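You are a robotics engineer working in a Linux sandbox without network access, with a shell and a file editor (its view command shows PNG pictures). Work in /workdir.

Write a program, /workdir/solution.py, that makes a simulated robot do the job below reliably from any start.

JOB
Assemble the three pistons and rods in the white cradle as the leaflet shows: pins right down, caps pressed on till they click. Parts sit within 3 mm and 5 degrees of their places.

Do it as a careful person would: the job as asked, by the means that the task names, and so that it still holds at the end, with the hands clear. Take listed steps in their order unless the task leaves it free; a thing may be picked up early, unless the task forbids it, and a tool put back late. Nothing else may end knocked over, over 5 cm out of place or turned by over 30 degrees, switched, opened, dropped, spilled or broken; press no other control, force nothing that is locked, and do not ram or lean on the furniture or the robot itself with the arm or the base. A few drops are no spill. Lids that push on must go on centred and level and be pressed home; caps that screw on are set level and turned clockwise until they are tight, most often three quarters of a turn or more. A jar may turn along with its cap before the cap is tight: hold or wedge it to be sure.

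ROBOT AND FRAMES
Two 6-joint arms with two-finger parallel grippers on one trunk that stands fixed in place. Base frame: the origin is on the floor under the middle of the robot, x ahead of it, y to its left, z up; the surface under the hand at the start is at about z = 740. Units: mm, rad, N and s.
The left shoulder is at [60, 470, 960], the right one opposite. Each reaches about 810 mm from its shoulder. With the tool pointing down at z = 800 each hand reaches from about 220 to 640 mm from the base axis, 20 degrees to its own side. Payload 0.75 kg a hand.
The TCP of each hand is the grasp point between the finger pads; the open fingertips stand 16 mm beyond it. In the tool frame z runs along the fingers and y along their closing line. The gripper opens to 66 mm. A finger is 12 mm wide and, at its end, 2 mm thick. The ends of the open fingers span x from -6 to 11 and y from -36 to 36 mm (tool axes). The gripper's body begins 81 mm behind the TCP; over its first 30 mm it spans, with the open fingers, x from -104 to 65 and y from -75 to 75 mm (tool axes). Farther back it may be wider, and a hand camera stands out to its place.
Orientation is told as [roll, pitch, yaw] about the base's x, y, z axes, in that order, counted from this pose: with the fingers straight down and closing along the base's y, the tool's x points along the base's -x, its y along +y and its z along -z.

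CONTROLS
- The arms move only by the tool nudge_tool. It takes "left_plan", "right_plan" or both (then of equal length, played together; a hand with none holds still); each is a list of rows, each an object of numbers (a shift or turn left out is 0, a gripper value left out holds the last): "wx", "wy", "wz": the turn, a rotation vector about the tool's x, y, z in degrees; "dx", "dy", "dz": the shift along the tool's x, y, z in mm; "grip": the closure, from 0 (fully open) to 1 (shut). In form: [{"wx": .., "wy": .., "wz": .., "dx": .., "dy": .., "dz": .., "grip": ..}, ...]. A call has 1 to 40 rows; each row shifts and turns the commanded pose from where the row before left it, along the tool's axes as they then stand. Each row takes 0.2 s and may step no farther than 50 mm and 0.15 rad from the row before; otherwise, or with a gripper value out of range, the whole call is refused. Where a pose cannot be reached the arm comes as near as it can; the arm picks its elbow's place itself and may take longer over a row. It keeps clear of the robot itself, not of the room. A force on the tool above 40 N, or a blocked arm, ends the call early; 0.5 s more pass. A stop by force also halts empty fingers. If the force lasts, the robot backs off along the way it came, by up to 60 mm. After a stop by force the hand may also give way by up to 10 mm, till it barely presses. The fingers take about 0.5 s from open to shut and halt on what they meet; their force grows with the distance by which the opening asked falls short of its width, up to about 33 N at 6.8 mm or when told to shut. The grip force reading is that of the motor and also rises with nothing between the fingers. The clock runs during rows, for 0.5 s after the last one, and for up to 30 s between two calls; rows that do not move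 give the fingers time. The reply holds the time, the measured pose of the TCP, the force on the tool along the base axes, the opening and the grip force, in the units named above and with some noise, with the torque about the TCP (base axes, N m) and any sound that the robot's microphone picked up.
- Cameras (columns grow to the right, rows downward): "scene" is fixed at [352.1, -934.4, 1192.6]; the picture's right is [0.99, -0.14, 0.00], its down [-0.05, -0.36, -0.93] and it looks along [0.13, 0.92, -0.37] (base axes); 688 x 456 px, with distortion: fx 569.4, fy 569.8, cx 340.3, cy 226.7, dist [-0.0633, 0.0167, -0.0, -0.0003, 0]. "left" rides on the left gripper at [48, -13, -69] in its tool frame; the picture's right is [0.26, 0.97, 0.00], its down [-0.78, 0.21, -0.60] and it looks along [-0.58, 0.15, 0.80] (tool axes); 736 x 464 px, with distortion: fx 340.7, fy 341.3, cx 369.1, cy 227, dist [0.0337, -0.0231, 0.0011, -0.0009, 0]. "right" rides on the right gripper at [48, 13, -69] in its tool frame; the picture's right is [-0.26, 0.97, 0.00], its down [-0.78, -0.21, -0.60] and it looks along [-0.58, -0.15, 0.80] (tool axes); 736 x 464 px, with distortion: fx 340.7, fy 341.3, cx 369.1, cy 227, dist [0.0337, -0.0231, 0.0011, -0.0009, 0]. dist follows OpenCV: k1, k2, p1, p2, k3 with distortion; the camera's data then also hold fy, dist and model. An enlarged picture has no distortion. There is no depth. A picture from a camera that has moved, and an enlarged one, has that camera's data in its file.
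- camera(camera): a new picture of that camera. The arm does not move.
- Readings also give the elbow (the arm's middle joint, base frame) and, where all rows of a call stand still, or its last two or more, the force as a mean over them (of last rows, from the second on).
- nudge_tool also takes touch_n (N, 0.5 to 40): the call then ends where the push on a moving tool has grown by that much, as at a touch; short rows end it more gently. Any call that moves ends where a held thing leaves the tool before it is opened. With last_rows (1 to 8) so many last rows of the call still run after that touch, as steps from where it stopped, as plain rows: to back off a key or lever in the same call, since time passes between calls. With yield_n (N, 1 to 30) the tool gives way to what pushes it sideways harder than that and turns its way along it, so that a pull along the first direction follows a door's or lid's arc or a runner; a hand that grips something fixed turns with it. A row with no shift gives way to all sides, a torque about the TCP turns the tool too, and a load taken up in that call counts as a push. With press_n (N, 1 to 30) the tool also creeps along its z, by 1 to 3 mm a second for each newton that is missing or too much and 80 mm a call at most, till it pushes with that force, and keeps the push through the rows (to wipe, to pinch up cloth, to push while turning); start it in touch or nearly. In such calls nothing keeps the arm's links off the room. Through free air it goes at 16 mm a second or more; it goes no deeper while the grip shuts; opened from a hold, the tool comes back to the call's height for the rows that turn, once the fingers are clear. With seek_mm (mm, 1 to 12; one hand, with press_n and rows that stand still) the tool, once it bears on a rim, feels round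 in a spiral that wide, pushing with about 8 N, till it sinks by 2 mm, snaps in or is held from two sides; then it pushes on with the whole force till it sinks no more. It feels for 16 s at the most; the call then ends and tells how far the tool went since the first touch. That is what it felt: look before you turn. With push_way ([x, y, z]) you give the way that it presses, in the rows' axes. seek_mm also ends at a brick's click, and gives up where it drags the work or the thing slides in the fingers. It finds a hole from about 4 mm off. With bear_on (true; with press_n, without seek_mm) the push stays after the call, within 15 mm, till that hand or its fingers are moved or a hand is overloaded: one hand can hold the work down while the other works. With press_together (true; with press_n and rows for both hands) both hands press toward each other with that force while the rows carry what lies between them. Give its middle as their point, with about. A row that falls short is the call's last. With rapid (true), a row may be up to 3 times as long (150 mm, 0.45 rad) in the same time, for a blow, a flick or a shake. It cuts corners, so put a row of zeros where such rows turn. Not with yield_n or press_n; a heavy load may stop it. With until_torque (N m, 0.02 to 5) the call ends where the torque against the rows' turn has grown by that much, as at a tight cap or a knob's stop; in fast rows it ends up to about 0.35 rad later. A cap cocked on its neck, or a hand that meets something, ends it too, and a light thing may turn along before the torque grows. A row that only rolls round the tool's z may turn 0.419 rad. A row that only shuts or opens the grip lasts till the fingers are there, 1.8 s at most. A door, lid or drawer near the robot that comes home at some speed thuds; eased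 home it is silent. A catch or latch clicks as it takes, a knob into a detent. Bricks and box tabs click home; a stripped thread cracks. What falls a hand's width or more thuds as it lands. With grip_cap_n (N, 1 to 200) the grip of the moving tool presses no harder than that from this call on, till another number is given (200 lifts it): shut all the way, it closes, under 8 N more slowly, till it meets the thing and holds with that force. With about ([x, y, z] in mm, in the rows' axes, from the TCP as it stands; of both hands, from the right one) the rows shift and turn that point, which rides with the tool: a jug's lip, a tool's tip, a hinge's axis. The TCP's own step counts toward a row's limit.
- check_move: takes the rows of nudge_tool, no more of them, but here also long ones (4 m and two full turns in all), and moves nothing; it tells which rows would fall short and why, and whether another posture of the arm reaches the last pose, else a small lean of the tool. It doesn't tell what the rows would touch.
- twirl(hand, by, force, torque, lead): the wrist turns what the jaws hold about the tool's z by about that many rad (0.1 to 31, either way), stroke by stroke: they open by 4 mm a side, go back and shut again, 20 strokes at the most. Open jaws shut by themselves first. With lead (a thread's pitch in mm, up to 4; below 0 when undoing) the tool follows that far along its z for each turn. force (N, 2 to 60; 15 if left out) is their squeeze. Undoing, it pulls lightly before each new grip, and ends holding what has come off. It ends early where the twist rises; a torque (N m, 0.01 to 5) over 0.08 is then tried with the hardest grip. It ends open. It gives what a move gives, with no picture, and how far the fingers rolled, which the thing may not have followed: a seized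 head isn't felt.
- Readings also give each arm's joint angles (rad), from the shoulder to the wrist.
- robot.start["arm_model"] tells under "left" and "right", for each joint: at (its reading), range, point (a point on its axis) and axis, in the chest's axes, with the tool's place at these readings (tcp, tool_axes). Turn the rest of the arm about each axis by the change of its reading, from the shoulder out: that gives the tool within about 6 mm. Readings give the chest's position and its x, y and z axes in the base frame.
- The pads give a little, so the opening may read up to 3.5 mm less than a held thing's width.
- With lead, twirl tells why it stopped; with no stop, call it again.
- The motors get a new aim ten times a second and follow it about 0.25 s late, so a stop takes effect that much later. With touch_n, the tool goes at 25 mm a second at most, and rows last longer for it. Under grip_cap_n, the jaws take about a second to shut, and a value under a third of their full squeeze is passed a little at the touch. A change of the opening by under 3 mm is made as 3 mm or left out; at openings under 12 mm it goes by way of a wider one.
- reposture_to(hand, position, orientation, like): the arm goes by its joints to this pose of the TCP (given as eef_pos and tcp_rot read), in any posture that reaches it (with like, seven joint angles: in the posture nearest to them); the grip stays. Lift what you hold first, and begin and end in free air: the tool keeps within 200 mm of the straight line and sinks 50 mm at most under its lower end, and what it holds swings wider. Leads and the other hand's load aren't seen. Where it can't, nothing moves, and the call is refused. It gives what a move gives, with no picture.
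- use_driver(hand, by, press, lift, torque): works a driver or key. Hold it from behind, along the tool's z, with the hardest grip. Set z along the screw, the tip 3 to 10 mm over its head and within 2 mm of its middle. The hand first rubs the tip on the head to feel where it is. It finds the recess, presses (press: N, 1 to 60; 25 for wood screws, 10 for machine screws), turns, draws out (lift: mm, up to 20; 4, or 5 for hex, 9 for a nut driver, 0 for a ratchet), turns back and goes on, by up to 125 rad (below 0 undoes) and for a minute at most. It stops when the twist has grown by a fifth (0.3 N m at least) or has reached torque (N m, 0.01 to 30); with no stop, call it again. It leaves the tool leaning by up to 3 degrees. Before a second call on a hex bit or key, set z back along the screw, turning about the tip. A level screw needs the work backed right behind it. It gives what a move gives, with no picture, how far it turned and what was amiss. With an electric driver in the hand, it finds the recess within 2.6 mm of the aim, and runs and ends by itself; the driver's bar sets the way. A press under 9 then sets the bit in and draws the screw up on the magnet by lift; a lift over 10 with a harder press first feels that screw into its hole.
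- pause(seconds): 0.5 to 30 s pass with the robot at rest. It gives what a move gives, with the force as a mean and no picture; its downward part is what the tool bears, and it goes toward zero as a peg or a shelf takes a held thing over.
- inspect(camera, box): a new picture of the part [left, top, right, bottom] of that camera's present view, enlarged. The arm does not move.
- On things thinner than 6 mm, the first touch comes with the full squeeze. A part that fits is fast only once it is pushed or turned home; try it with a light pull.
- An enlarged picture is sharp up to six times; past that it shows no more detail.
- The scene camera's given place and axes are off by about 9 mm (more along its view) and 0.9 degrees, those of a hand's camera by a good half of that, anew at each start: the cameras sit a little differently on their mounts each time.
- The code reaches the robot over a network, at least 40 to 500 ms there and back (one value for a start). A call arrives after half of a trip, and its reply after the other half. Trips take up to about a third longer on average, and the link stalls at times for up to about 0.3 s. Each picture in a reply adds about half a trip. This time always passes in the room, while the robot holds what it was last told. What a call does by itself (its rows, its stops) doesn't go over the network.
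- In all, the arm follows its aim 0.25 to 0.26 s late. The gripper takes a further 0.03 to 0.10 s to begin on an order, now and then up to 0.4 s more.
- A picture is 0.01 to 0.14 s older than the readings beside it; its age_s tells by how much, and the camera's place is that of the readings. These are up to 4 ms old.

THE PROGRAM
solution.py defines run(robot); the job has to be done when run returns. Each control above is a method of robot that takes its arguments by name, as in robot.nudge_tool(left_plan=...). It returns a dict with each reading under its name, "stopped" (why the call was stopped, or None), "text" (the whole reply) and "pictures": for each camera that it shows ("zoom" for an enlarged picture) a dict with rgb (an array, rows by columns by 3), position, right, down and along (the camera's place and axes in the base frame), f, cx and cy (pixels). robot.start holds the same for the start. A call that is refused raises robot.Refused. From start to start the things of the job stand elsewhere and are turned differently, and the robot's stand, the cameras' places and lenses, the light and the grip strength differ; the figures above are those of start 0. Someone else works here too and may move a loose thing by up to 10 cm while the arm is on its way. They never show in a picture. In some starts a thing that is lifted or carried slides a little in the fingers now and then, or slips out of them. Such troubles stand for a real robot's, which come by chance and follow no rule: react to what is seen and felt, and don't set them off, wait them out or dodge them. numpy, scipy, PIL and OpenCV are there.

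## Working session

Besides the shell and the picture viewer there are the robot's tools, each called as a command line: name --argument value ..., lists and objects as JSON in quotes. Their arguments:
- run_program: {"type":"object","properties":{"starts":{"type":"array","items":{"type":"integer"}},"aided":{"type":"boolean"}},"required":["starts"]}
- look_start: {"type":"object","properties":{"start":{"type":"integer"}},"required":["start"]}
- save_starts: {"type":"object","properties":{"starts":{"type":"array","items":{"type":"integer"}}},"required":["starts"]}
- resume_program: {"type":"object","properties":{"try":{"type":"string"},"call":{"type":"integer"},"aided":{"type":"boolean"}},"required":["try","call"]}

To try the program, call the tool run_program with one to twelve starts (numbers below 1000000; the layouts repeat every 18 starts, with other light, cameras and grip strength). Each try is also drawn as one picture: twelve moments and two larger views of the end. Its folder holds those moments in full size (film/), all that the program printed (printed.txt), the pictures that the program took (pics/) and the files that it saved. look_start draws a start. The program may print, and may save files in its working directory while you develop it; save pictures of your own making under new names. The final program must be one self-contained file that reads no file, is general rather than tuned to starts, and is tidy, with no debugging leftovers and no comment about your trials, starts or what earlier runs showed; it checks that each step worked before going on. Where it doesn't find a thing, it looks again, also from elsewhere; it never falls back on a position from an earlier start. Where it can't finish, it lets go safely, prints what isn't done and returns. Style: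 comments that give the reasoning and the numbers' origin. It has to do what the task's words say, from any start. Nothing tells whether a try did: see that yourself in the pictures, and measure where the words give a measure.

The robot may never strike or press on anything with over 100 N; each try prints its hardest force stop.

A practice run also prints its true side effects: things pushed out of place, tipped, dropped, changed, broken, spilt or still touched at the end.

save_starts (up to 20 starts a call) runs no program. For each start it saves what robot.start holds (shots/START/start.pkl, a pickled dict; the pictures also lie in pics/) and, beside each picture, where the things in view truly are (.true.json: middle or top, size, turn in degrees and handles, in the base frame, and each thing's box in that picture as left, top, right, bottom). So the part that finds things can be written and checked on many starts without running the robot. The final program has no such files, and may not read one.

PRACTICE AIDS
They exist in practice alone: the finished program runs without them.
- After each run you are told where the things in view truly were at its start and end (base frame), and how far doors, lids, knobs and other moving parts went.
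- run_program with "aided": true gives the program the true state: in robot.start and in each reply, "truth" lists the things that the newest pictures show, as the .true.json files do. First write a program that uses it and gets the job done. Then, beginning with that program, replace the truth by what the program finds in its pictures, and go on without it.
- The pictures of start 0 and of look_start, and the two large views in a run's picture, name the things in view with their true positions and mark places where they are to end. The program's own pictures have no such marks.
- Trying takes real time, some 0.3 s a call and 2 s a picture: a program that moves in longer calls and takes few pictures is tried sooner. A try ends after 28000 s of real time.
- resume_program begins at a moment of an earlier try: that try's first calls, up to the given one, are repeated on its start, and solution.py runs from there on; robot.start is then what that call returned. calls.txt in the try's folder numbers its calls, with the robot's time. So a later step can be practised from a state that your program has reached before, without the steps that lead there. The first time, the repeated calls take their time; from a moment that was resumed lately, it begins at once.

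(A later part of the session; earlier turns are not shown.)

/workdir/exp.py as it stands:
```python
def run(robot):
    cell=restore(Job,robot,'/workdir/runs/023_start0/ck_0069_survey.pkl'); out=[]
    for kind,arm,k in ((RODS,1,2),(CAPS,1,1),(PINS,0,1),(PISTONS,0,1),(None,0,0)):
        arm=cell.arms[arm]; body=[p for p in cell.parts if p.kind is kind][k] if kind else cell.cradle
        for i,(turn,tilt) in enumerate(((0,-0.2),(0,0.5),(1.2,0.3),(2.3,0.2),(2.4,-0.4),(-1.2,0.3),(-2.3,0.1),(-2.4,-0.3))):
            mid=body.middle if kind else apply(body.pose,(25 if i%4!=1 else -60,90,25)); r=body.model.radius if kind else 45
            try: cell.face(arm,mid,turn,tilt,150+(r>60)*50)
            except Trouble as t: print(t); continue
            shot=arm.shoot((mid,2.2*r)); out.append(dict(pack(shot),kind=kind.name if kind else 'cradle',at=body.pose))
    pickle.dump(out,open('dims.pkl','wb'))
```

View /tmp/dim_rod.jpg

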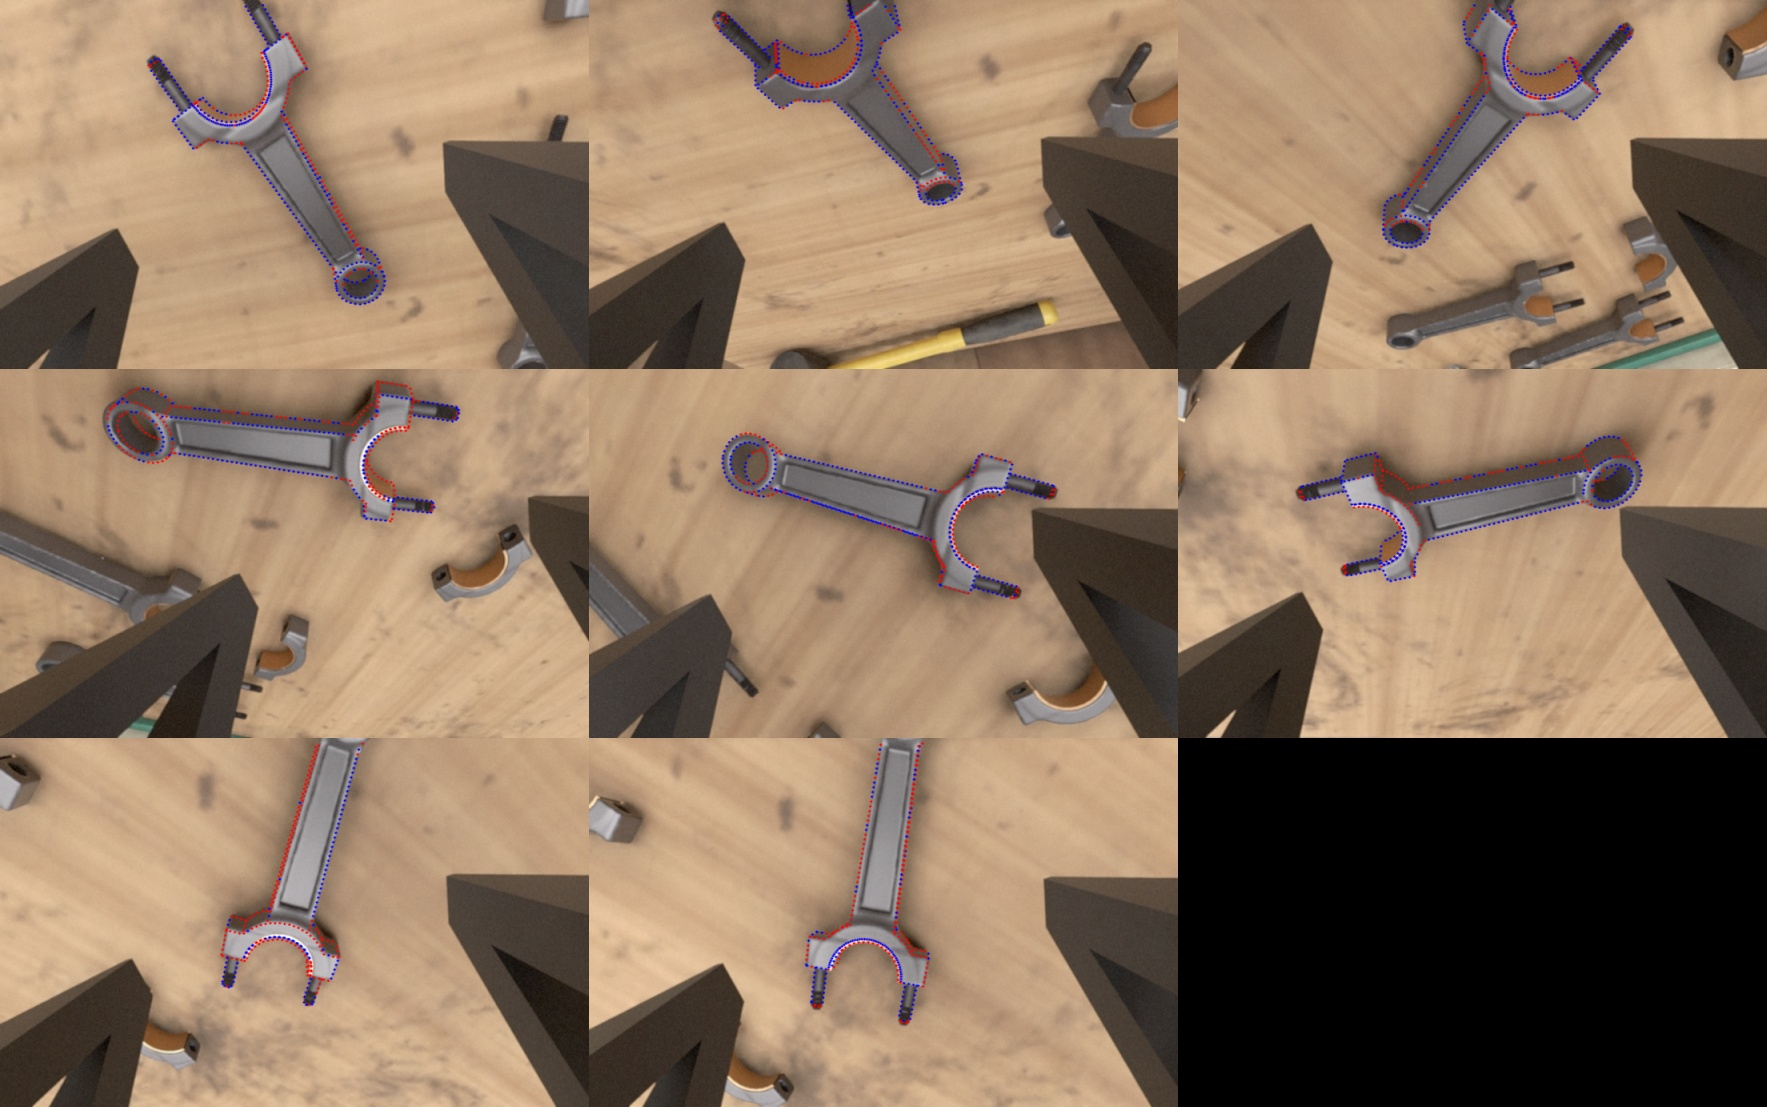

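```bash
cd /workdir && wc -l sol/*.py dev.py exp.py && cat sol/a_geometry.py sol/b_shapes.py
```

```text
  143 sol/a_geometry.py
  123 sol/b_shapes.py
   91 sol/c_models.py
  241 sol/d_vision.py
  230 sol/e_arm.py
  216 sol/f_cell.py
   57 sol/g_kinds.py
  116 sol/h_eyes.py
  134 sol/i_hands.py
   93 sol/j_job.py
   66 dev.py
   10 exp.py
 1520 total
import itertools

import cv2
import numpy as np
from scipy.linalg import block_diag
from scipy.spatial.transform import Rotation

# ------------------------------------------------------------------------------------------------ poses
# A pose is a 4 x 4 matrix; a twist is a shift (mm) and a rotation vector (rad) in a pose's own axes.

DOWN = np.diag([-1.0, 1.0, -1.0])       # the tool's axes at roll = pitch = yaw = 0
TABLE = 740.0


def rotv(v):
    return cv2.Rodrigues(np.array(v, float))[0]


def logr(R):
    return Rotation.from_matrix(R).as_rotvec()


def rx(a):
    return rotv([a, 0, 0])


def ry(a):
    return rotv([0, a, 0])


def rz(a):
    return rotv([0, 0, a])


def pose(R=None, p=(0, 0, 0)):
    T = np.eye(4)
    if R is not None:
        T[:3, :3] = R
    T[:3, 3] = p
    return T


def shift(x=0.0, y=0.0, z=0.0):
    return pose(None, (x, y, z))


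def inv(T):
    return pose(T[:3, :3].T, -T[:3, :3].T @ T[:3, 3])


def apply(T, P):
    return np.asarray(P, float) @ T[:3, :3].T + T[:3, 3]


def twist(x):
    return pose(rotv(x[3:]), x[:3])


def gap(A, B):
    """The twist that takes pose A to pose B."""
    D = inv(A) @ B
    return np.r_[D[:3, 3], logr(D[:3, :3])]


def distance(A, B):
    """Between two poses; a turn counts as a shift at 300 mm from its axis."""
    return np.linalg.norm(gap(A, B) * spread(1, 300))


def adjoint(T):
    """Turns a twist in the axes of T into the same motion in the axes that T is given in."""
    R = T[:3, :3]
    return np.block([[R, np.cross(T[:3, 3], R.T).T], [np.zeros((3, 3)), R]])


def heading(T):
    return np.arctan2(T[1, 0], T[0, 0])


def lean(azimuth, tilt):
    """Tool axes with the fingers tilted from straight down towards an azimuth, the camera on the low side."""
    return rz(azimuth) @ ry(-tilt) @ DOWN


def spread(mm, rad):
    """Standard deviations of a twist; each of the two may be one number or three."""
    return np.r_[np.broadcast_to(mm, 3), np.broadcast_to(rad, 3)].astype(float)


def lying(T, across, up, tilt, yaw):
    """The covariance, in its own axes, of a pose that is held in height and tilt by what it lies on."""
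    R = np.kron(np.eye(2), T[:3, :3])
    return R.T @ np.diag(spread((across, across, up), (tilt, tilt, yaw)) ** 2) @ R


# ------------------------------------------------------------------------------------------------ kinematics
# Lengths and the bend of the upper arm follow from the joints' points in robot.start["arm_model"].
# Joint vectors leave out the third reading, which belongs to no joint.

UPPER, BEND, FORE, HAND = 305.85, 0.19595, 300.0, 199.7
SIDE = {"left": 1, "right": -1}
FLANGE = np.array([[0.0, 0, 1], [0, 1, 0], [-1, 0, 0]])


def shoulder(side):
    return np.array([60.0, 470.0 * side, 960.0])


def chain(side, q):
    """The tool's pose, and each joint's axis and a point on it."""
    waist = rz(-side * q[0])
    elbow = shoulder(side) + waist @ ry(q[1] + BEND)[:, 2] * UPPER
    fore = waist @ ry(q[1] + q[2] - np.pi / 2)
    wrist = elbow + fore[:, 0] * FORE
    hand = fore @ rx(-side * q[3]) @ ry(q[4])
    axes = np.array([-side * waist[:, 2], waist[:, 1], waist[:, 1], -side * fore[:, 0], hand[:, 1], -side * hand[:, 0]])
    points = np.array([shoulder(side), shoulder(side), elbow, wrist, wrist, wrist])
    return pose(hand @ rx(-side * q[5]) @ FLANGE, wrist + hand[:, 0] * HAND), axes, points


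def forward(side, q):
    return chain(side, q)[0]


def jacobian(side, q, point):
    """Shift of a point on the tool and turn of the tool (base axes) for each joint's radian."""
    _, axes, points = chain(side, q)
    return np.c_[np.cross(axes, point - points), axes].T


def backward(side, T):
    """Joint angles for a tool pose, or a stack of them, elbow up; out of reach, the elbow comes out straight."""
    x, y, z = (T[..., :3, 3] - T[..., :3, 2] * HAND - shoulder(side)).T
    azimuth = np.arctan2(y, x)
    elbow = np.arccos(np.clip((x * x + y * y + z * z - UPPER ** 2 - FORE ** 2) / (2 * UPPER * FORE), -1, 1))
    upper = np.arctan2(np.hypot(x, y), z) - np.arctan2(FORE * np.sin(elbow), UPPER + FORE * np.cos(elbow))
    ca, sa, cp, sp = np.cos(azimuth), np.sin(azimuth), np.sin(upper + elbow), -np.cos(upper + elbow)
    fore = np.array([[cp * ca, cp * sa, -sp], [-sa, ca, 0 * ca], [sp * ca, sp * sa, cp]])
    M = np.einsum("ij...,...jk->ik...", fore, T[..., :3, :3] @ FLANGE.T)
    return np.array([-side * azimuth, upper - BEND, elbow + BEND, -side * np.arctan2(M[1, 0], -M[2, 0]),
                     np.arccos(np.clip(M[0, 0], -1, 1)), -side * np.arctan2(M[0, 1], M[0, 2])]).T


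# ------------------------------------------------------------------------------------------------ shapes
# A solid is (corners, outward triangles, material of each triangle).

WOOD, WHITE, GREEN, IRON, COPPER, SHINY, BLACK, BROWN, FINGER = range(9)


def fan(P):
    """Triangles that fill a plane polygon, found by cutting off its ears."""
    P = P - P.mean(0)
    normal = np.cross(P, np.roll(P, -1, 0)).sum(0)

    def turn(a, b, c):
        return np.cross(b - a, c - a) @ normal

    left, done = list(range(len(P))), []
    while len(left) > 3:
        for k in range(len(left)):
            ear = [left[k - 1], left[k], left[(k + 1) % len(left)]]
            a, b, c = P[ear]
            Q = P[[i for i in left if i not in ear]]
            if turn(a, b, c) > 1e-9 and not ((turn(a, b, Q) > 0) & (turn(b, c, Q) > 0) & (turn(c, a, Q) > 0)).any():
                break
        done.append(ear)
        del left[k]
    return done + [left]


def loft(rings, stuff, hollow=False):
    """The skin through rings of points: with two lids or, if hollow, closing on itself. stuff may go by band."""
    rings = np.array(rings, float)
    m, n = rings.shape[:2]
    bands = np.broadcast_to(stuff, m if hollow else m - 1)
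    F = []
    for j, i in itertools.product(range(len(bands)), range(n)):
        a, b, c, d = j * n + i, j * n + (i + 1) % n, (j + 1) % m * n + (i + 1) % n, (j + 1) % m * n + i
        F += [[a, b, c], [a, c, d]]
    if not hollow:
        F += [t[::-1] for t in fan(rings[0])] + [[i + (m - 1) * n for i in t] for t in fan(rings[-1])]
    V, F = rings.reshape(-1, 3), np.array(F)
    skin = np.repeat(bands, 2 * n)
    return V, (F if np.linalg.det(V[F]).sum() > 0 else F[:, ::-1]), np.r_[skin, [bands[0]] * (len(F) - len(skin))]


def laid(outline, axis, value):
    return np.insert(np.array(outline, float), axis, value, axis=1)


def prism(outline, axis, lo, hi, stuff):
    return loft([laid(outline, axis, lo), laid(outline, axis, hi)], stuff)


def box(x0, x1, y0, y1, z0, z1, stuff):
    return prism([(x0, y0), (x1, y0), (x1, y1), (x0, y1)], 2, z0, z1, stuff)


def arc(radius, first=0.0, last=360.0, n=32, centre=(0, 0)):
    a = np.radians(np.linspace(first, last, n, endpoint=abs(last - first) < 360))
    return radius * np.c_[np.cos(a), np.sin(a)] + centre


def lathe(profile, axis, stuff, centre=(0, 0), n=32, hollow=False):
    return loft([laid(arc(r, n=n, centre=centre), axis, h) for r, h in profile], stuff, hollow)


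def moved(solids, by=(0, 0, 0), flip=(1, 1, 1)):
    return [(V * flip + by, F if np.prod(flip) > 0 else F[:, ::-1], stuff) for V, F, stuff in solids]


def paired(solids, axis=1):
    """The solids and their mirror images."""
    return solids + moved(solids, flip=1 - 2 * np.eye(3)[axis])


class Model:
    """A shape with what the pictures and the clearance checks need: triangles, edges, boxes and skin points."""

    def __init__(self, solids):
        self.tris = np.concatenate([V[F] for V, F, _ in solids])
        self.stuff = np.concatenate([stuff for _, _, stuff in solids]).astype(int)
        self.boxes = np.array([(V.min(0), V.max(0)) for V, _, _ in solids])
        normal = np.cross(self.tris[:, 1] - self.tris[:, 0], self.tris[:, 2] - self.tris[:, 0])
        self.normal = normal / (np.linalg.norm(normal, axis=1, keepdims=True) + 1e-12)
        ends, faces, first = [], [], 0
        for V, F, _ in solids:
            owner = {(f[k - 1], f[k]): first + i for i, f in enumerate(F) for k in range(3)}
            ends += [V[[a, b]] for a, b in owner if a < b]
            faces += [(i, owner[b, a]) for (a, b), i in owner.items() if a < b]
            first += len(F)
        ends, faces = np.array(ends), np.array(faces)
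        bend = (self.normal[faces[:, 0]] * self.normal[faces[:, 1]]).sum(1)
        painted = self.stuff[faces[:, 0]] != self.stuff[faces[:, 1]]
        # Edges are cut into pieces of at most 5 mm, so that a piece is either seen or not.
        kept = np.flatnonzero((bend < 0.9995) | painted)
        count = np.ceil(np.linalg.norm(ends[kept, 1] - ends[kept, 0], axis=1) / 5 + 1e-9).astype(int)
        edge = np.repeat(kept, count)
        self.piece = (ends[edge, 1] - ends[edge, 0]) / np.repeat(count, count)[:, None]
        self.start = ends[edge, 0] + self.piece * np.concatenate([np.arange(c) for c in count])[:, None]
        self.flanks = self.normal[faces[edge]]
        self.sharp = ((bend < 0.85) | painted)[edge]
        skin = np.r_[self.tris.reshape(-1, 3), self.start, self.tris.mean(1)]
        self.skin = skin[np.unique(np.round(skin / 3), axis=0, return_index=True)[1]]
        self.middle = (self.boxes[:, 0].min(0) + self.boxes[:, 1].max(0)) / 2
        self.radius = np.linalg.norm(self.skin - self.middle, axis=1).max()


class Body:
    """A model at a pose in the base frame."""

    def __init__(self, model, at):
        self.model, self.pose = model, at

    @property
    def middle(self):
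        return apply(self.pose, self.model.middle)

    def distance(self, points, most=1000.0):
        """From the nearest of these points to the model's boxes, up to most; below zero inside one."""
        P, (lo, hi) = apply(inv(self.pose), points), self.model.boxes.transpose(1, 0, 2)
        P = P[((P > lo.min(0) - most) & (P < hi.max(0) + most)).all(1), None]
        out = np.maximum(lo - P, P - hi)
        return (np.linalg.norm(np.maximum(out, 0), axis=2) + np.minimum(out.max(2), 0)).min(initial=most)
```

```bash
cd /workdir && cat sol/c_models.py sol/d_vision.py
```

```text
# ------------------------------------------------------------------------------------------------ the things
# All sizes are in mm and were measured in enlarged pictures, by fitting these shapes to them.
# Cradle axes: x along the lanes, 0 where they end at the seats; y = 0 on the middle lane; z = 0 on the table.

PITCH = 90.0        # from lane to lane
LANE = 28.06        # height of a lane's top
AXIS = 37.0         # height of a seated piston's axis
FLAT = 19.45        # from the piston's axis to its flats
BORE = 22.5         # from the piston's skirt end to its pin hole
HALF = 8.3          # half the thickness of rod and cap
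SPAN = 106.0        # from the rod's split face to its eye


def seat(foot, stuff):
    """The trough and the end stop that hold a piston, as they stand on the cradle."""
    half = [(36, foot), (36, 28.4), (30.8, 28.4), (21.4, 17.5)]
    return [prism(half + [(-y, z) for y, z in half[::-1]], 0, 0.3, 33, stuff),
            prism([(52.9, foot), (62.8, foot), (62.8, 31.4), (56, 31.4), (52.9, 26)], 1, -20, 20, stuff)]


def cradle_model():
    lip = prism([(28.46, LANE - 1), (32, LANE - 1), (32, LANE + 3.4), (30.4, LANE + 3.4), (28.46, LANE + 0.5)],
                0, -163.2, -55.5, WHITE)
    lane = [box(-163.2, 0, -32, 32, 7, LANE, WHITE)] + paired([lip]) + seat(7, WHITE)
    bolts = [lathe([(6, 7), (5, 11)], 2, BLACK, (x, 45), 12) for x in (-153.2, 55.9)]
    plate = box(-168.4, 67.2, -134.8, 134.8, 0, 7, GREEN)
    return Model([plate] + lane + paired(moved(lane, (0, PITCH, 0)) + bolts))


def piston_model():
    """x along the axis, from the skirt end to the crown; z along the pin hole."""
    wide = np.sqrt(29 ** 2 - FLAT ** 2)
    corners = np.array([(0, -wide), (35, -wide), (35, wide), (0, wide)]) - (BORE, 0)
    a = np.sort(np.r_[np.linspace(-np.pi, np.pi, 24, endpoint=False) + 0.01, np.arctan2(corners[:, 1], corners[:, 0])])
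    way = np.c_[np.cos(a), np.sin(a)]
    rim = way * (np.where(way > 0, corners[2], corners[0]) / way).min(1, keepdims=True) + (BORE, 0)
    hole = way * 7.9 + (BORE, 0)
    wall = loft([laid(rim, 2, 9.55), laid(rim, 2, FLAT), laid(hole, 2, FLAT), laid(hole, 2, 9.55)], SHINY, True)
    end = np.degrees(np.arcsin(FLAT / 29))
    cheek = prism(np.r_[arc(29, -end, end, 9), [(21, FLAT), (21, -FLAT)]], 0, 0, 35, SHINY)
    bands = [35] + [37.6 + 4.7 * i + w for i in range(3) for w in (0, 1.4)] + [52]
    crown = lathe([(29, x) for x in bands], 0, [SHINY, BLACK] * 3 + [SHINY])
    return Model(paired([wall], 2) + paired([cheek]) + [crown])


def half_bearing(boss):
    """Half of the big end with its shell; x from the split face into the metal."""
    end = np.degrees(np.arcsin(boss / 23.7))
    iron = np.r_[[(27.5, 0), (27.5, boss)], arc(23.7, end, 180 - end, 11), [(-27.5, boss), (-27.5, 0)],
                 arc(17.1, 180, 0, 15)]
    shell = np.r_[arc(17.1, 0, 180, 15), arc(15.8, 180, 0, 15)]
    return [prism(iron[:, ::-1], 2, -HALF, HALF, IRON), prism(shell[:, ::-1], 2, -HALF, HALF, COPPER)]


def rod_model():
    """x from the split face to the eye."""
    shank = prism([(19, -10), (SPAN - 10, -7), (SPAN - 10, 7), (19, 10)], 2, -6, 6, IRON)
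    eye = lathe([(11.6, -HALF), (11.6, HALF), (8.1, HALF), (8.1, -HALF)], 2, IRON, (SPAN, 0), 24, True)
    stud = lathe([(1.8, -20.5), (2.8, -19.3), (2.8, 1)], 0, IRON, (22, 0), 12)
    return Model(half_bearing(13.6) + [shank, eye] + paired([stud]))


def finger_solids(opening):
    """Tool axes. The fingers toe in by 5.6 degrees, so that only their ends are the opening apart."""
    side = np.array([(-0.7, 15.6), (9.1, 15.6), (18, -27.3), (20.1, -37.8), (27.6, -45.6), (30.5, -52), (28, -59),
                     (20, -63), (-20, -63), (-26, -55), (-21.9, -43.9)])
    inner, outer = laid(side, 1, 0.098 * (15.6 - side[:, 1])), laid(side, 1, 2.2 + 0.416 * (15.6 - side[:, 1]))
    outer[:, 1] = np.minimum(outer[:, 1], 25)
    return paired(moved([loft([inner, outer], FINGER), box(-22, 20, 7, 24, -81, -62, FINGER)], (0, opening / 2, 0)))


def hand_model(side, opening):
    """Fingers, rail, motor, the plate on the back, and the camera on its stalk."""
    camera = prism([(65.5, -79.5), (56.5, -67.3), (44.3, -76.5), (53.5, -88.7)], 1, -10, 10, FINGER)
    return Model(finger_solids(opening) + moved([camera, box(0, 55, -5, 5, -95, -85, FINGER)], (0, -14 * side, 0))
                 + [box(-30, 24, -75, 75, -111, -81, FINGER), box(-45, 35, -35, 35, -210, -111, FINGER),
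                    prism([(-30, -111), (-58, -85), (-111, -85), (-111, -124), (-30, -150)], 1, -30, 30, FINGER)])


CRADLE, PISTON, ROD = cradle_model(), piston_model(), rod_model()
CAP = Model(moved(half_bearing(13.1), flip=(-1, 1, 1)))     # x = 0 on the split face, the metal behind it
PIN = Model([lathe([(4.3, -19), (6.3, -19), (7.5, -17.8), (7.5, 17.8), (6.3, 19), (4.3, 19)], 2, SHINY, n=24,
                   hollow=True)])
# A piston's or pin's share of its rack, in the part's own axes.
PISTON_RACK = Model(moved(seat(5, BROWN) + [box(-6, 68, -45, 45, -2, 5, BROWN)],
                          (0, 0, -AXIS)))
PIN_RACK = Model([box(-13, 13, -40, 40, -23, -5, BROWN)])
# The leaflet leans back at about 50 degrees, just behind the cradle.
LEAFLET, LEAFLET_PLACE = Model([box(0, 350, -260, 260, -4, 0, WHITE)]), pose(ry(-0.9), (80, -10, 0))


# ------------------------------------------------------------------------------------------------ fitting shapes
# Everything is measured by laying a model's edges on the edges in a picture.

class View:
    """A picture without distortion."""

    def __init__(self, picture):
        self.rgb = np.asarray(picture["rgb"], np.float32)
        self.f, self.centre = float(picture["f"]), np.array([picture["cx"], picture["cy"]], float)
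        self.size = np.array(self.rgb.shape[1::-1])
        self.blurs = {}

    def project(self, P):
        return self.f * P[..., :2] / np.maximum(P[..., 2:], 1.0) + self.centre

    def rays(self, uv):
        return np.c_[(uv - self.centre) / self.f, np.ones(len(uv))]

    def grid(self):
        """Every third pixel: colours by row and column, and their places as one list."""
        rgb = self.blurred(1)[::3, ::3]
        return rgb, 3.0 * np.indices(rgb.shape[:2]).reshape(2, -1).T[:, ::-1]

    def inside(self, uv, margin=3):
        return ((uv > margin) & (uv < self.size - 1 - margin)).all(-1)

    def blurred(self, stride):
        if stride not in self.blurs:
            self.blurs[stride] = cv2.GaussianBlur(self.rgb, (0, 0), 0.8 * stride)
        return self.blurs[stride]

    def sample(self, uv, stride):
        u, v = np.moveaxis(uv.astype(np.float32), -1, 0)
        return cv2.remap(self.blurred(stride), u, v, cv2.INTER_LINEAR, borderMode=cv2.BORDER_REPLICATE)


class Shot:
    """The views from one place of a camera, and the fingers that stand in them."""

    def __init__(self, at, views, fingers):
        self.pose, self.views, self.fingers = at, views, fingers

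    def placed(self, bodies):
        """The bodies as (model, pose in the camera's axes); the fingers come last."""
        return [(b.model, inv(self.pose) @ b.pose) for b in bodies] + [self.fingers]


def cast(placed, rays):
    """Depth, material, normal and index of what each ray meets first; where it meets nothing, the table."""
    n = len(rays)
    depth, stuff, normal, owner = np.full(n, 1e4), np.full(n, WOOD), np.zeros((n, 3)), np.full(n, -1)
    unit = rays / np.linalg.norm(rays, axis=1, keepdims=True)
    for k, (model, T) in enumerate(placed):
        mine = np.flatnonzero(np.linalg.norm(np.cross(unit, apply(T, model.middle)), axis=1) < model.radius)
        if not len(mine):
            continue
        P, N = apply(T, model.tris), model.normal @ T[:3, :3].T
        off = (N * P[:, 0]).sum(1)
        facing = np.flatnonzero((off < 0) & (P[..., 2].max(1) > 1))
        walls = np.cross(np.roll(P[facing], 1, 1), P[facing]).astype(np.float32)
        R = rays[mine].astype(np.float32)
        r, t = np.nonzero((R @ walls[:, 0].T <= 0) & (R @ walls[:, 1].T <= 0) & (R @ walls[:, 2].T <= 0))
        r, t = mine[r], facing[t]
        z = off[t] / np.minimum((rays[r] * N[t]).sum(1), -1e-9)
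        order = np.argsort(-z)
        order = order[z[order] < depth[r[order]]]
        r, t = r[order], t[order]
        depth[r], stuff[r], normal[r], owner[r] = z[order], model.stuff[t], N[t], k
    return depth, stuff, normal, owner


class Outline:
    """Points on those edges of placed[k] that show in a view, with the material on either side."""

    def __init__(self, view, placed, k, most=400):
        model, T = placed[k]
        A, B = apply(T, model.start), apply(T, model.start + model.piece)
        front = np.einsum("ij,ikj->ik", inv(T)[:3, 3] - model.start, model.flanks) > 0
        ua, ub = view.project(A), view.project(B)
        drawn = ((front[:, 0] != front[:, 1]) | (model.sharp & front[:, 0])) & (A[:, 2] > 15)
        length = np.linalg.norm(ub - ua, axis=1) * drawn * (view.inside(ua) | view.inside(ub))
        run = np.cumsum(length)
        step = max(3.0, run[-1] / (2 * most))
        marks = np.arange(step / 2, run[-1], step)
        i = np.searchsorted(run, marks)
        P = model.start[i] + model.piece[i] * (1 - (run[i] - marks) / length[i])[:, None]
        uv, z = view.project(apply(T, P)), apply(T, P)[:, 2]
        across = (ub - ua)[i][:, ::-1] * (1, -1) / length[i][:, None]
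        hits = cast(placed, view.rays(np.r_[uv, uv - across, uv + across]))
        depth, stuff, normal, owner = (a.reshape(3, len(P), *a.shape[1:]) for a in hits)
        # Where two solids of a model meet flush there is nothing to see.
        flush = ((stuff[1] == stuff[2]) & ((normal[1] * normal[2]).sum(1) > 0.85)
                 & (np.abs(depth[1] - depth[2]) < 2 + 8 * z / view.f))
        seen = view.inside(uv, 6) & (depth[0] > z - 0.4) & (owner[1:] == k).any(0) & ~flush
        self.points, self.across, self.stuff = P[seen], across[seen], stuff[1:, seen].T
        self.border = (owner[1] != owner[2])[seen]
        self.shown = seen.sum() * step * np.median(z) / view.f if seen.any() else 0.0     # mm of edge


def ramp(value, lo, hi):
    return np.clip((value - lo) / (hi - lo), 0, 1)


def likeness(rgb, stuff):
    """How well colours suit materials, 0 to 1; by hue wherever light and exposure may change."""
    total = rgb.sum(-1) + 12
    warm, green = (rgb[..., 0] - rgb[..., 2]) / total, (rgb[..., 1] - rgb[..., 0]) / total
    grey = ramp(warm, 0.22, 0.15) * ramp(green, -0.12, -0.06)
    table = {WOOD: ramp(total, 60, 140) * (0.5 + 0.5 * ramp(warm, 0.06, 0.12)), WHITE: grey * ramp(total, 150, 250),
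             GREEN: ramp(green, 0.02, 0.08), IRON: 0.3 + 0.7 * grey, COPPER: ramp(warm, 0.02, 0.15),
             SHINY: np.ones_like(warm), BLACK: ramp(total, 520, 350), BROWN: ramp(warm, 0.08, 0.16),
             FINGER: ramp(total, 360, 260)}
    return np.choose(np.broadcast_to(stuff, warm.shape), [table[k] for k in sorted(table)])


def colour_steps():
    """For each pair of materials, the way that the colour goes from one to the other; zero where it's not sure."""
    usual = {WOOD: (190, 140, 95), WHITE: (230, 222, 195), GREEN: (55, 120, 95), IRON: (90, 86, 88),
             COPPER: (170, 95, 40), BLACK: (25, 22, 20), BROWN: (105, 62, 38), FINGER: (35, 30, 25)}
    steps = np.zeros((9, 9, 3))
    for a, b in itertools.product(usual, repeat=2):
        steps[a, b] = np.subtract(usual[b], usual[a])
    for warm in (WOOD, BROWN, COPPER):      # iron may shine brighter than these, but never warmer
        steps[IRON, warm], steps[warm, IRON] = (1, 0, -1), (-1, 0, 1)
    for dark in (BLACK, FINGER):
        steps[dark, SHINY], steps[SHINY, dark] = 1, -1
    return steps


STEPS = colour_steps()


def match(view, outline, uv, sigma):
    """For each outline point, how many pixels across it the likeliest edge lies, and its worth from 0 to 1."""
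    stride = 1 if sigma < 4 else 2 if sigma < 10 else 4
    reach = int(np.ceil(2.5 * sigma / stride)) + 2
    offsets = np.arange(-reach - 3, reach + 4) * stride
    line = uv[:, None] + offsets[None, :, None] * outline.across[:, None]
    I = view.sample(line, stride)
    slope = (I[:, 4:-2] - I[:, 2:-4]) / 2
    a, b = outline.stuff.T
    strength = np.linalg.norm(slope, axis=2) * ((slope * STEPS[a, b][:, None]).sum(2) >= 0)
    suits = likeness(I[:, :-6], a[:, None]) * likeness(I[:, 6:], b[:, None]) * view.inside(line[:, 3:-3])
    lo, mid, hi = strength[:, :-2], strength[:, 1:-1], strength[:, 2:]
    # The grain of the pictures gives slopes of up to about 2.5 grey levels a pixel.
    worth = ((mid >= lo) & (mid > hi) & (mid > 2.5)) * mid / (mid + 8) * suits[:, 1:-1]
    offsets = offsets[4:-4]
    i, j = np.arange(len(uv)), np.argmax(worth * np.exp(-0.5 * (offsets / (sigma + 0.5)) ** 2), 1)
    peak = 0.5 * (lo - hi)[i, j] / np.minimum((lo - 2 * mid + hi)[i, j], -1e-6)
    return offsets[j] + stride * np.clip(peak, -0.5, 0.5), worth[i, j]


class Fit:
    """Moves cameras and bodies till the modelled edges lie on the pictured ones.

    loose: {shot or body: how far off it may be, as a spread or covariance in its own axes}; marks: bodies that
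    stay, but whose edges hold the cameras; scene: all bodies, for what hides what; reach: how far off the edges may lie, in mm.
    Afterwards, by body: share (of its visible edges that were found) and shown (mm of them); by shot or body:
    doubt (the covariance of its pose).
    """

    def __init__(self, shots, loose, marks, scene, reach):
        self.slot = {item: slice(6 * i, 6 * i + 6) for i, item in enumerate(loose)}
        first = {item: item.pose for item in loose}
        prior = np.linalg.inv(block_diag(*(c if c.ndim == 2 else np.diag(c ** 2) for c in loose.values())))
        traced = [b for b in scene if b in loose or b in marks]
        # The search narrows by a third each round, to the 0.2 mm by which the models' sharp edges are off.
        rounds = int(np.log(reach / 0.2) / 0.4) + 3
        for n in range(rounds):
            if n in (0, rounds // 2, rounds - 2):
                outlines = [(shot, view, body, Outline(view, shot.placed(scene), scene.index(body)))
                            for shot in shots for view in shot.views for body in traced]
                outlines = [o for o in outlines if len(o[3].points) >= 5]
            rows = [self.rows(*o, max(0.2, reach * np.exp(-0.4 * n))) for o in outlines]
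            J, r, worth = (np.concatenate(a) for a in zip(*rows, (np.zeros((0, len(prior))), [], [])))
            off, x = np.concatenate([gap(first[item], item.pose) for item in loose]), np.zeros(len(prior))
            for _ in range(5):
                # Wrong matches lose their weight; ten neighbouring points count as one measurement.
                weight = worth / (1 + 2 * (r - J @ x) ** 2) ** 2 / 10
                self.info = J.T @ (J * weight[:, None])
                x = np.linalg.solve(self.info + prior, J.T @ (weight * r) - prior @ off)
            for item in loose:
                item.pose = item.pose @ twist(x[self.slot[item]])
        covariance = np.linalg.inv(self.info + prior)
        self.doubt = {item: covariance[s, s] for item, s in self.slot.items()}
        self.shown, found = {b: 0.0 for b in traced}, {b: 0.0 for b in traced}
        for (_, _, body, outline), (J, r, worth) in zip(outlines, rows):
            self.shown[body] += outline.shown
            found[body] += outline.shown * np.mean((worth > 0.15) & (np.abs(r - J @ x) < 1.5))
        self.share = {b: found[b] / max(self.shown[b], 1e-9) for b in traced}
        self.outlines, self.last = outlines, rows

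    def rows(self, shot, view, body, outline, reach):
        """One outline's equations, in units of the search's width."""
        T = inv(shot.pose) @ body.pose
        P, n = apply(T, outline.points), outline.across
        sigma = np.clip(reach * view.f / np.median(P[:, 2]), 0.8, 40)
        r, worth = match(view, outline, view.project(P), sigma)
        g = view.f / P[:, 2:] * np.c_[n, -(n * P[:, :2]).sum(1) / P[:, 2]]
        J = np.zeros((len(P), 6 * len(self.slot)))
        if shot in self.slot:
            J[:, self.slot[shot]] = -np.c_[g, np.cross(P, g)]
        if body in self.slot:
            g = g @ T[:3, :3]
            J[:, self.slot[body]] = np.c_[g, np.cross(outline.points, g)]
        return J / sigma, r / sigma, worth


def search(shot, model, poses, reach, scene=(), keep=4):
    """Slides the model, at each of the poses, up to reach mm across the shot's last view; the best few poses.

    An edge counts for a place as far as it runs the same way as the model's edge, and against it where it
    crosses, so that clutter adds up to nothing.
    """
    view, others = shot.views[-1], shot.placed(scene)
    depth = apply(inv(shot.pose) @ poses[0], model.middle)[2]
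    # Shrunk to where a pixel is a 40th of the model's radius, as the poses are only that near the truth.
    scale = min(1.0, 40 * depth / (view.f * model.radius))
    small = cv2.GaussianBlur(cv2.resize(view.rgb, None, fx=scale, fy=scale, interpolation=cv2.INTER_AREA), (0, 0), 0.7)
    slope = (cv2.Sobel(small, -1, 1, 0) + 1j * cv2.Sobel(small, -1, 0, 1)) / 8
    field = (slope ** 2).sum(2)
    field = field / (np.abs(field) + 60)
    m = int(reach * view.f * scale / max(depth, 20)) + 1
    field = np.pad(cv2.GaussianBlur(np.dstack([field.real, field.imag]).astype(np.float32), (0, 0), 1.2),
                   ((m + 1, m + 1), (m + 1, m + 1), (0, 0)))
    found = []
    for T in poses:
        local = inv(shot.pose) @ T
        outline = Outline(view, [(model, local)] + others, 0, 150)
        if len(outline.points) < 15:
            continue
        uv = np.round((view.project(apply(local, outline.points)) + 0.5) * scale - 0.5).astype(int) + 1
        way = (outline.across @ (1, 1j)) ** 2 * np.where(outline.border, 1.0, 0.5)
        score = sum(field[v:v + 2 * m + 1, u:u + 2 * m + 1] @ np.float32([w.real, w.imag]) for (u, v), w in zip(uv, way))
        v, u = np.unravel_index(np.argmax(score), score.shape)
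        middle = apply(local, model.middle)
        slide = np.array([u - m, v - m, 0]) / scale * middle[2] / view.f
        found.append((score[v, u] / np.sqrt(len(uv)), shot.pose @ shift(*slide) @ local))
    return [T for _, T in sorted(found, key=lambda f: -f[0])[:keep]]
```

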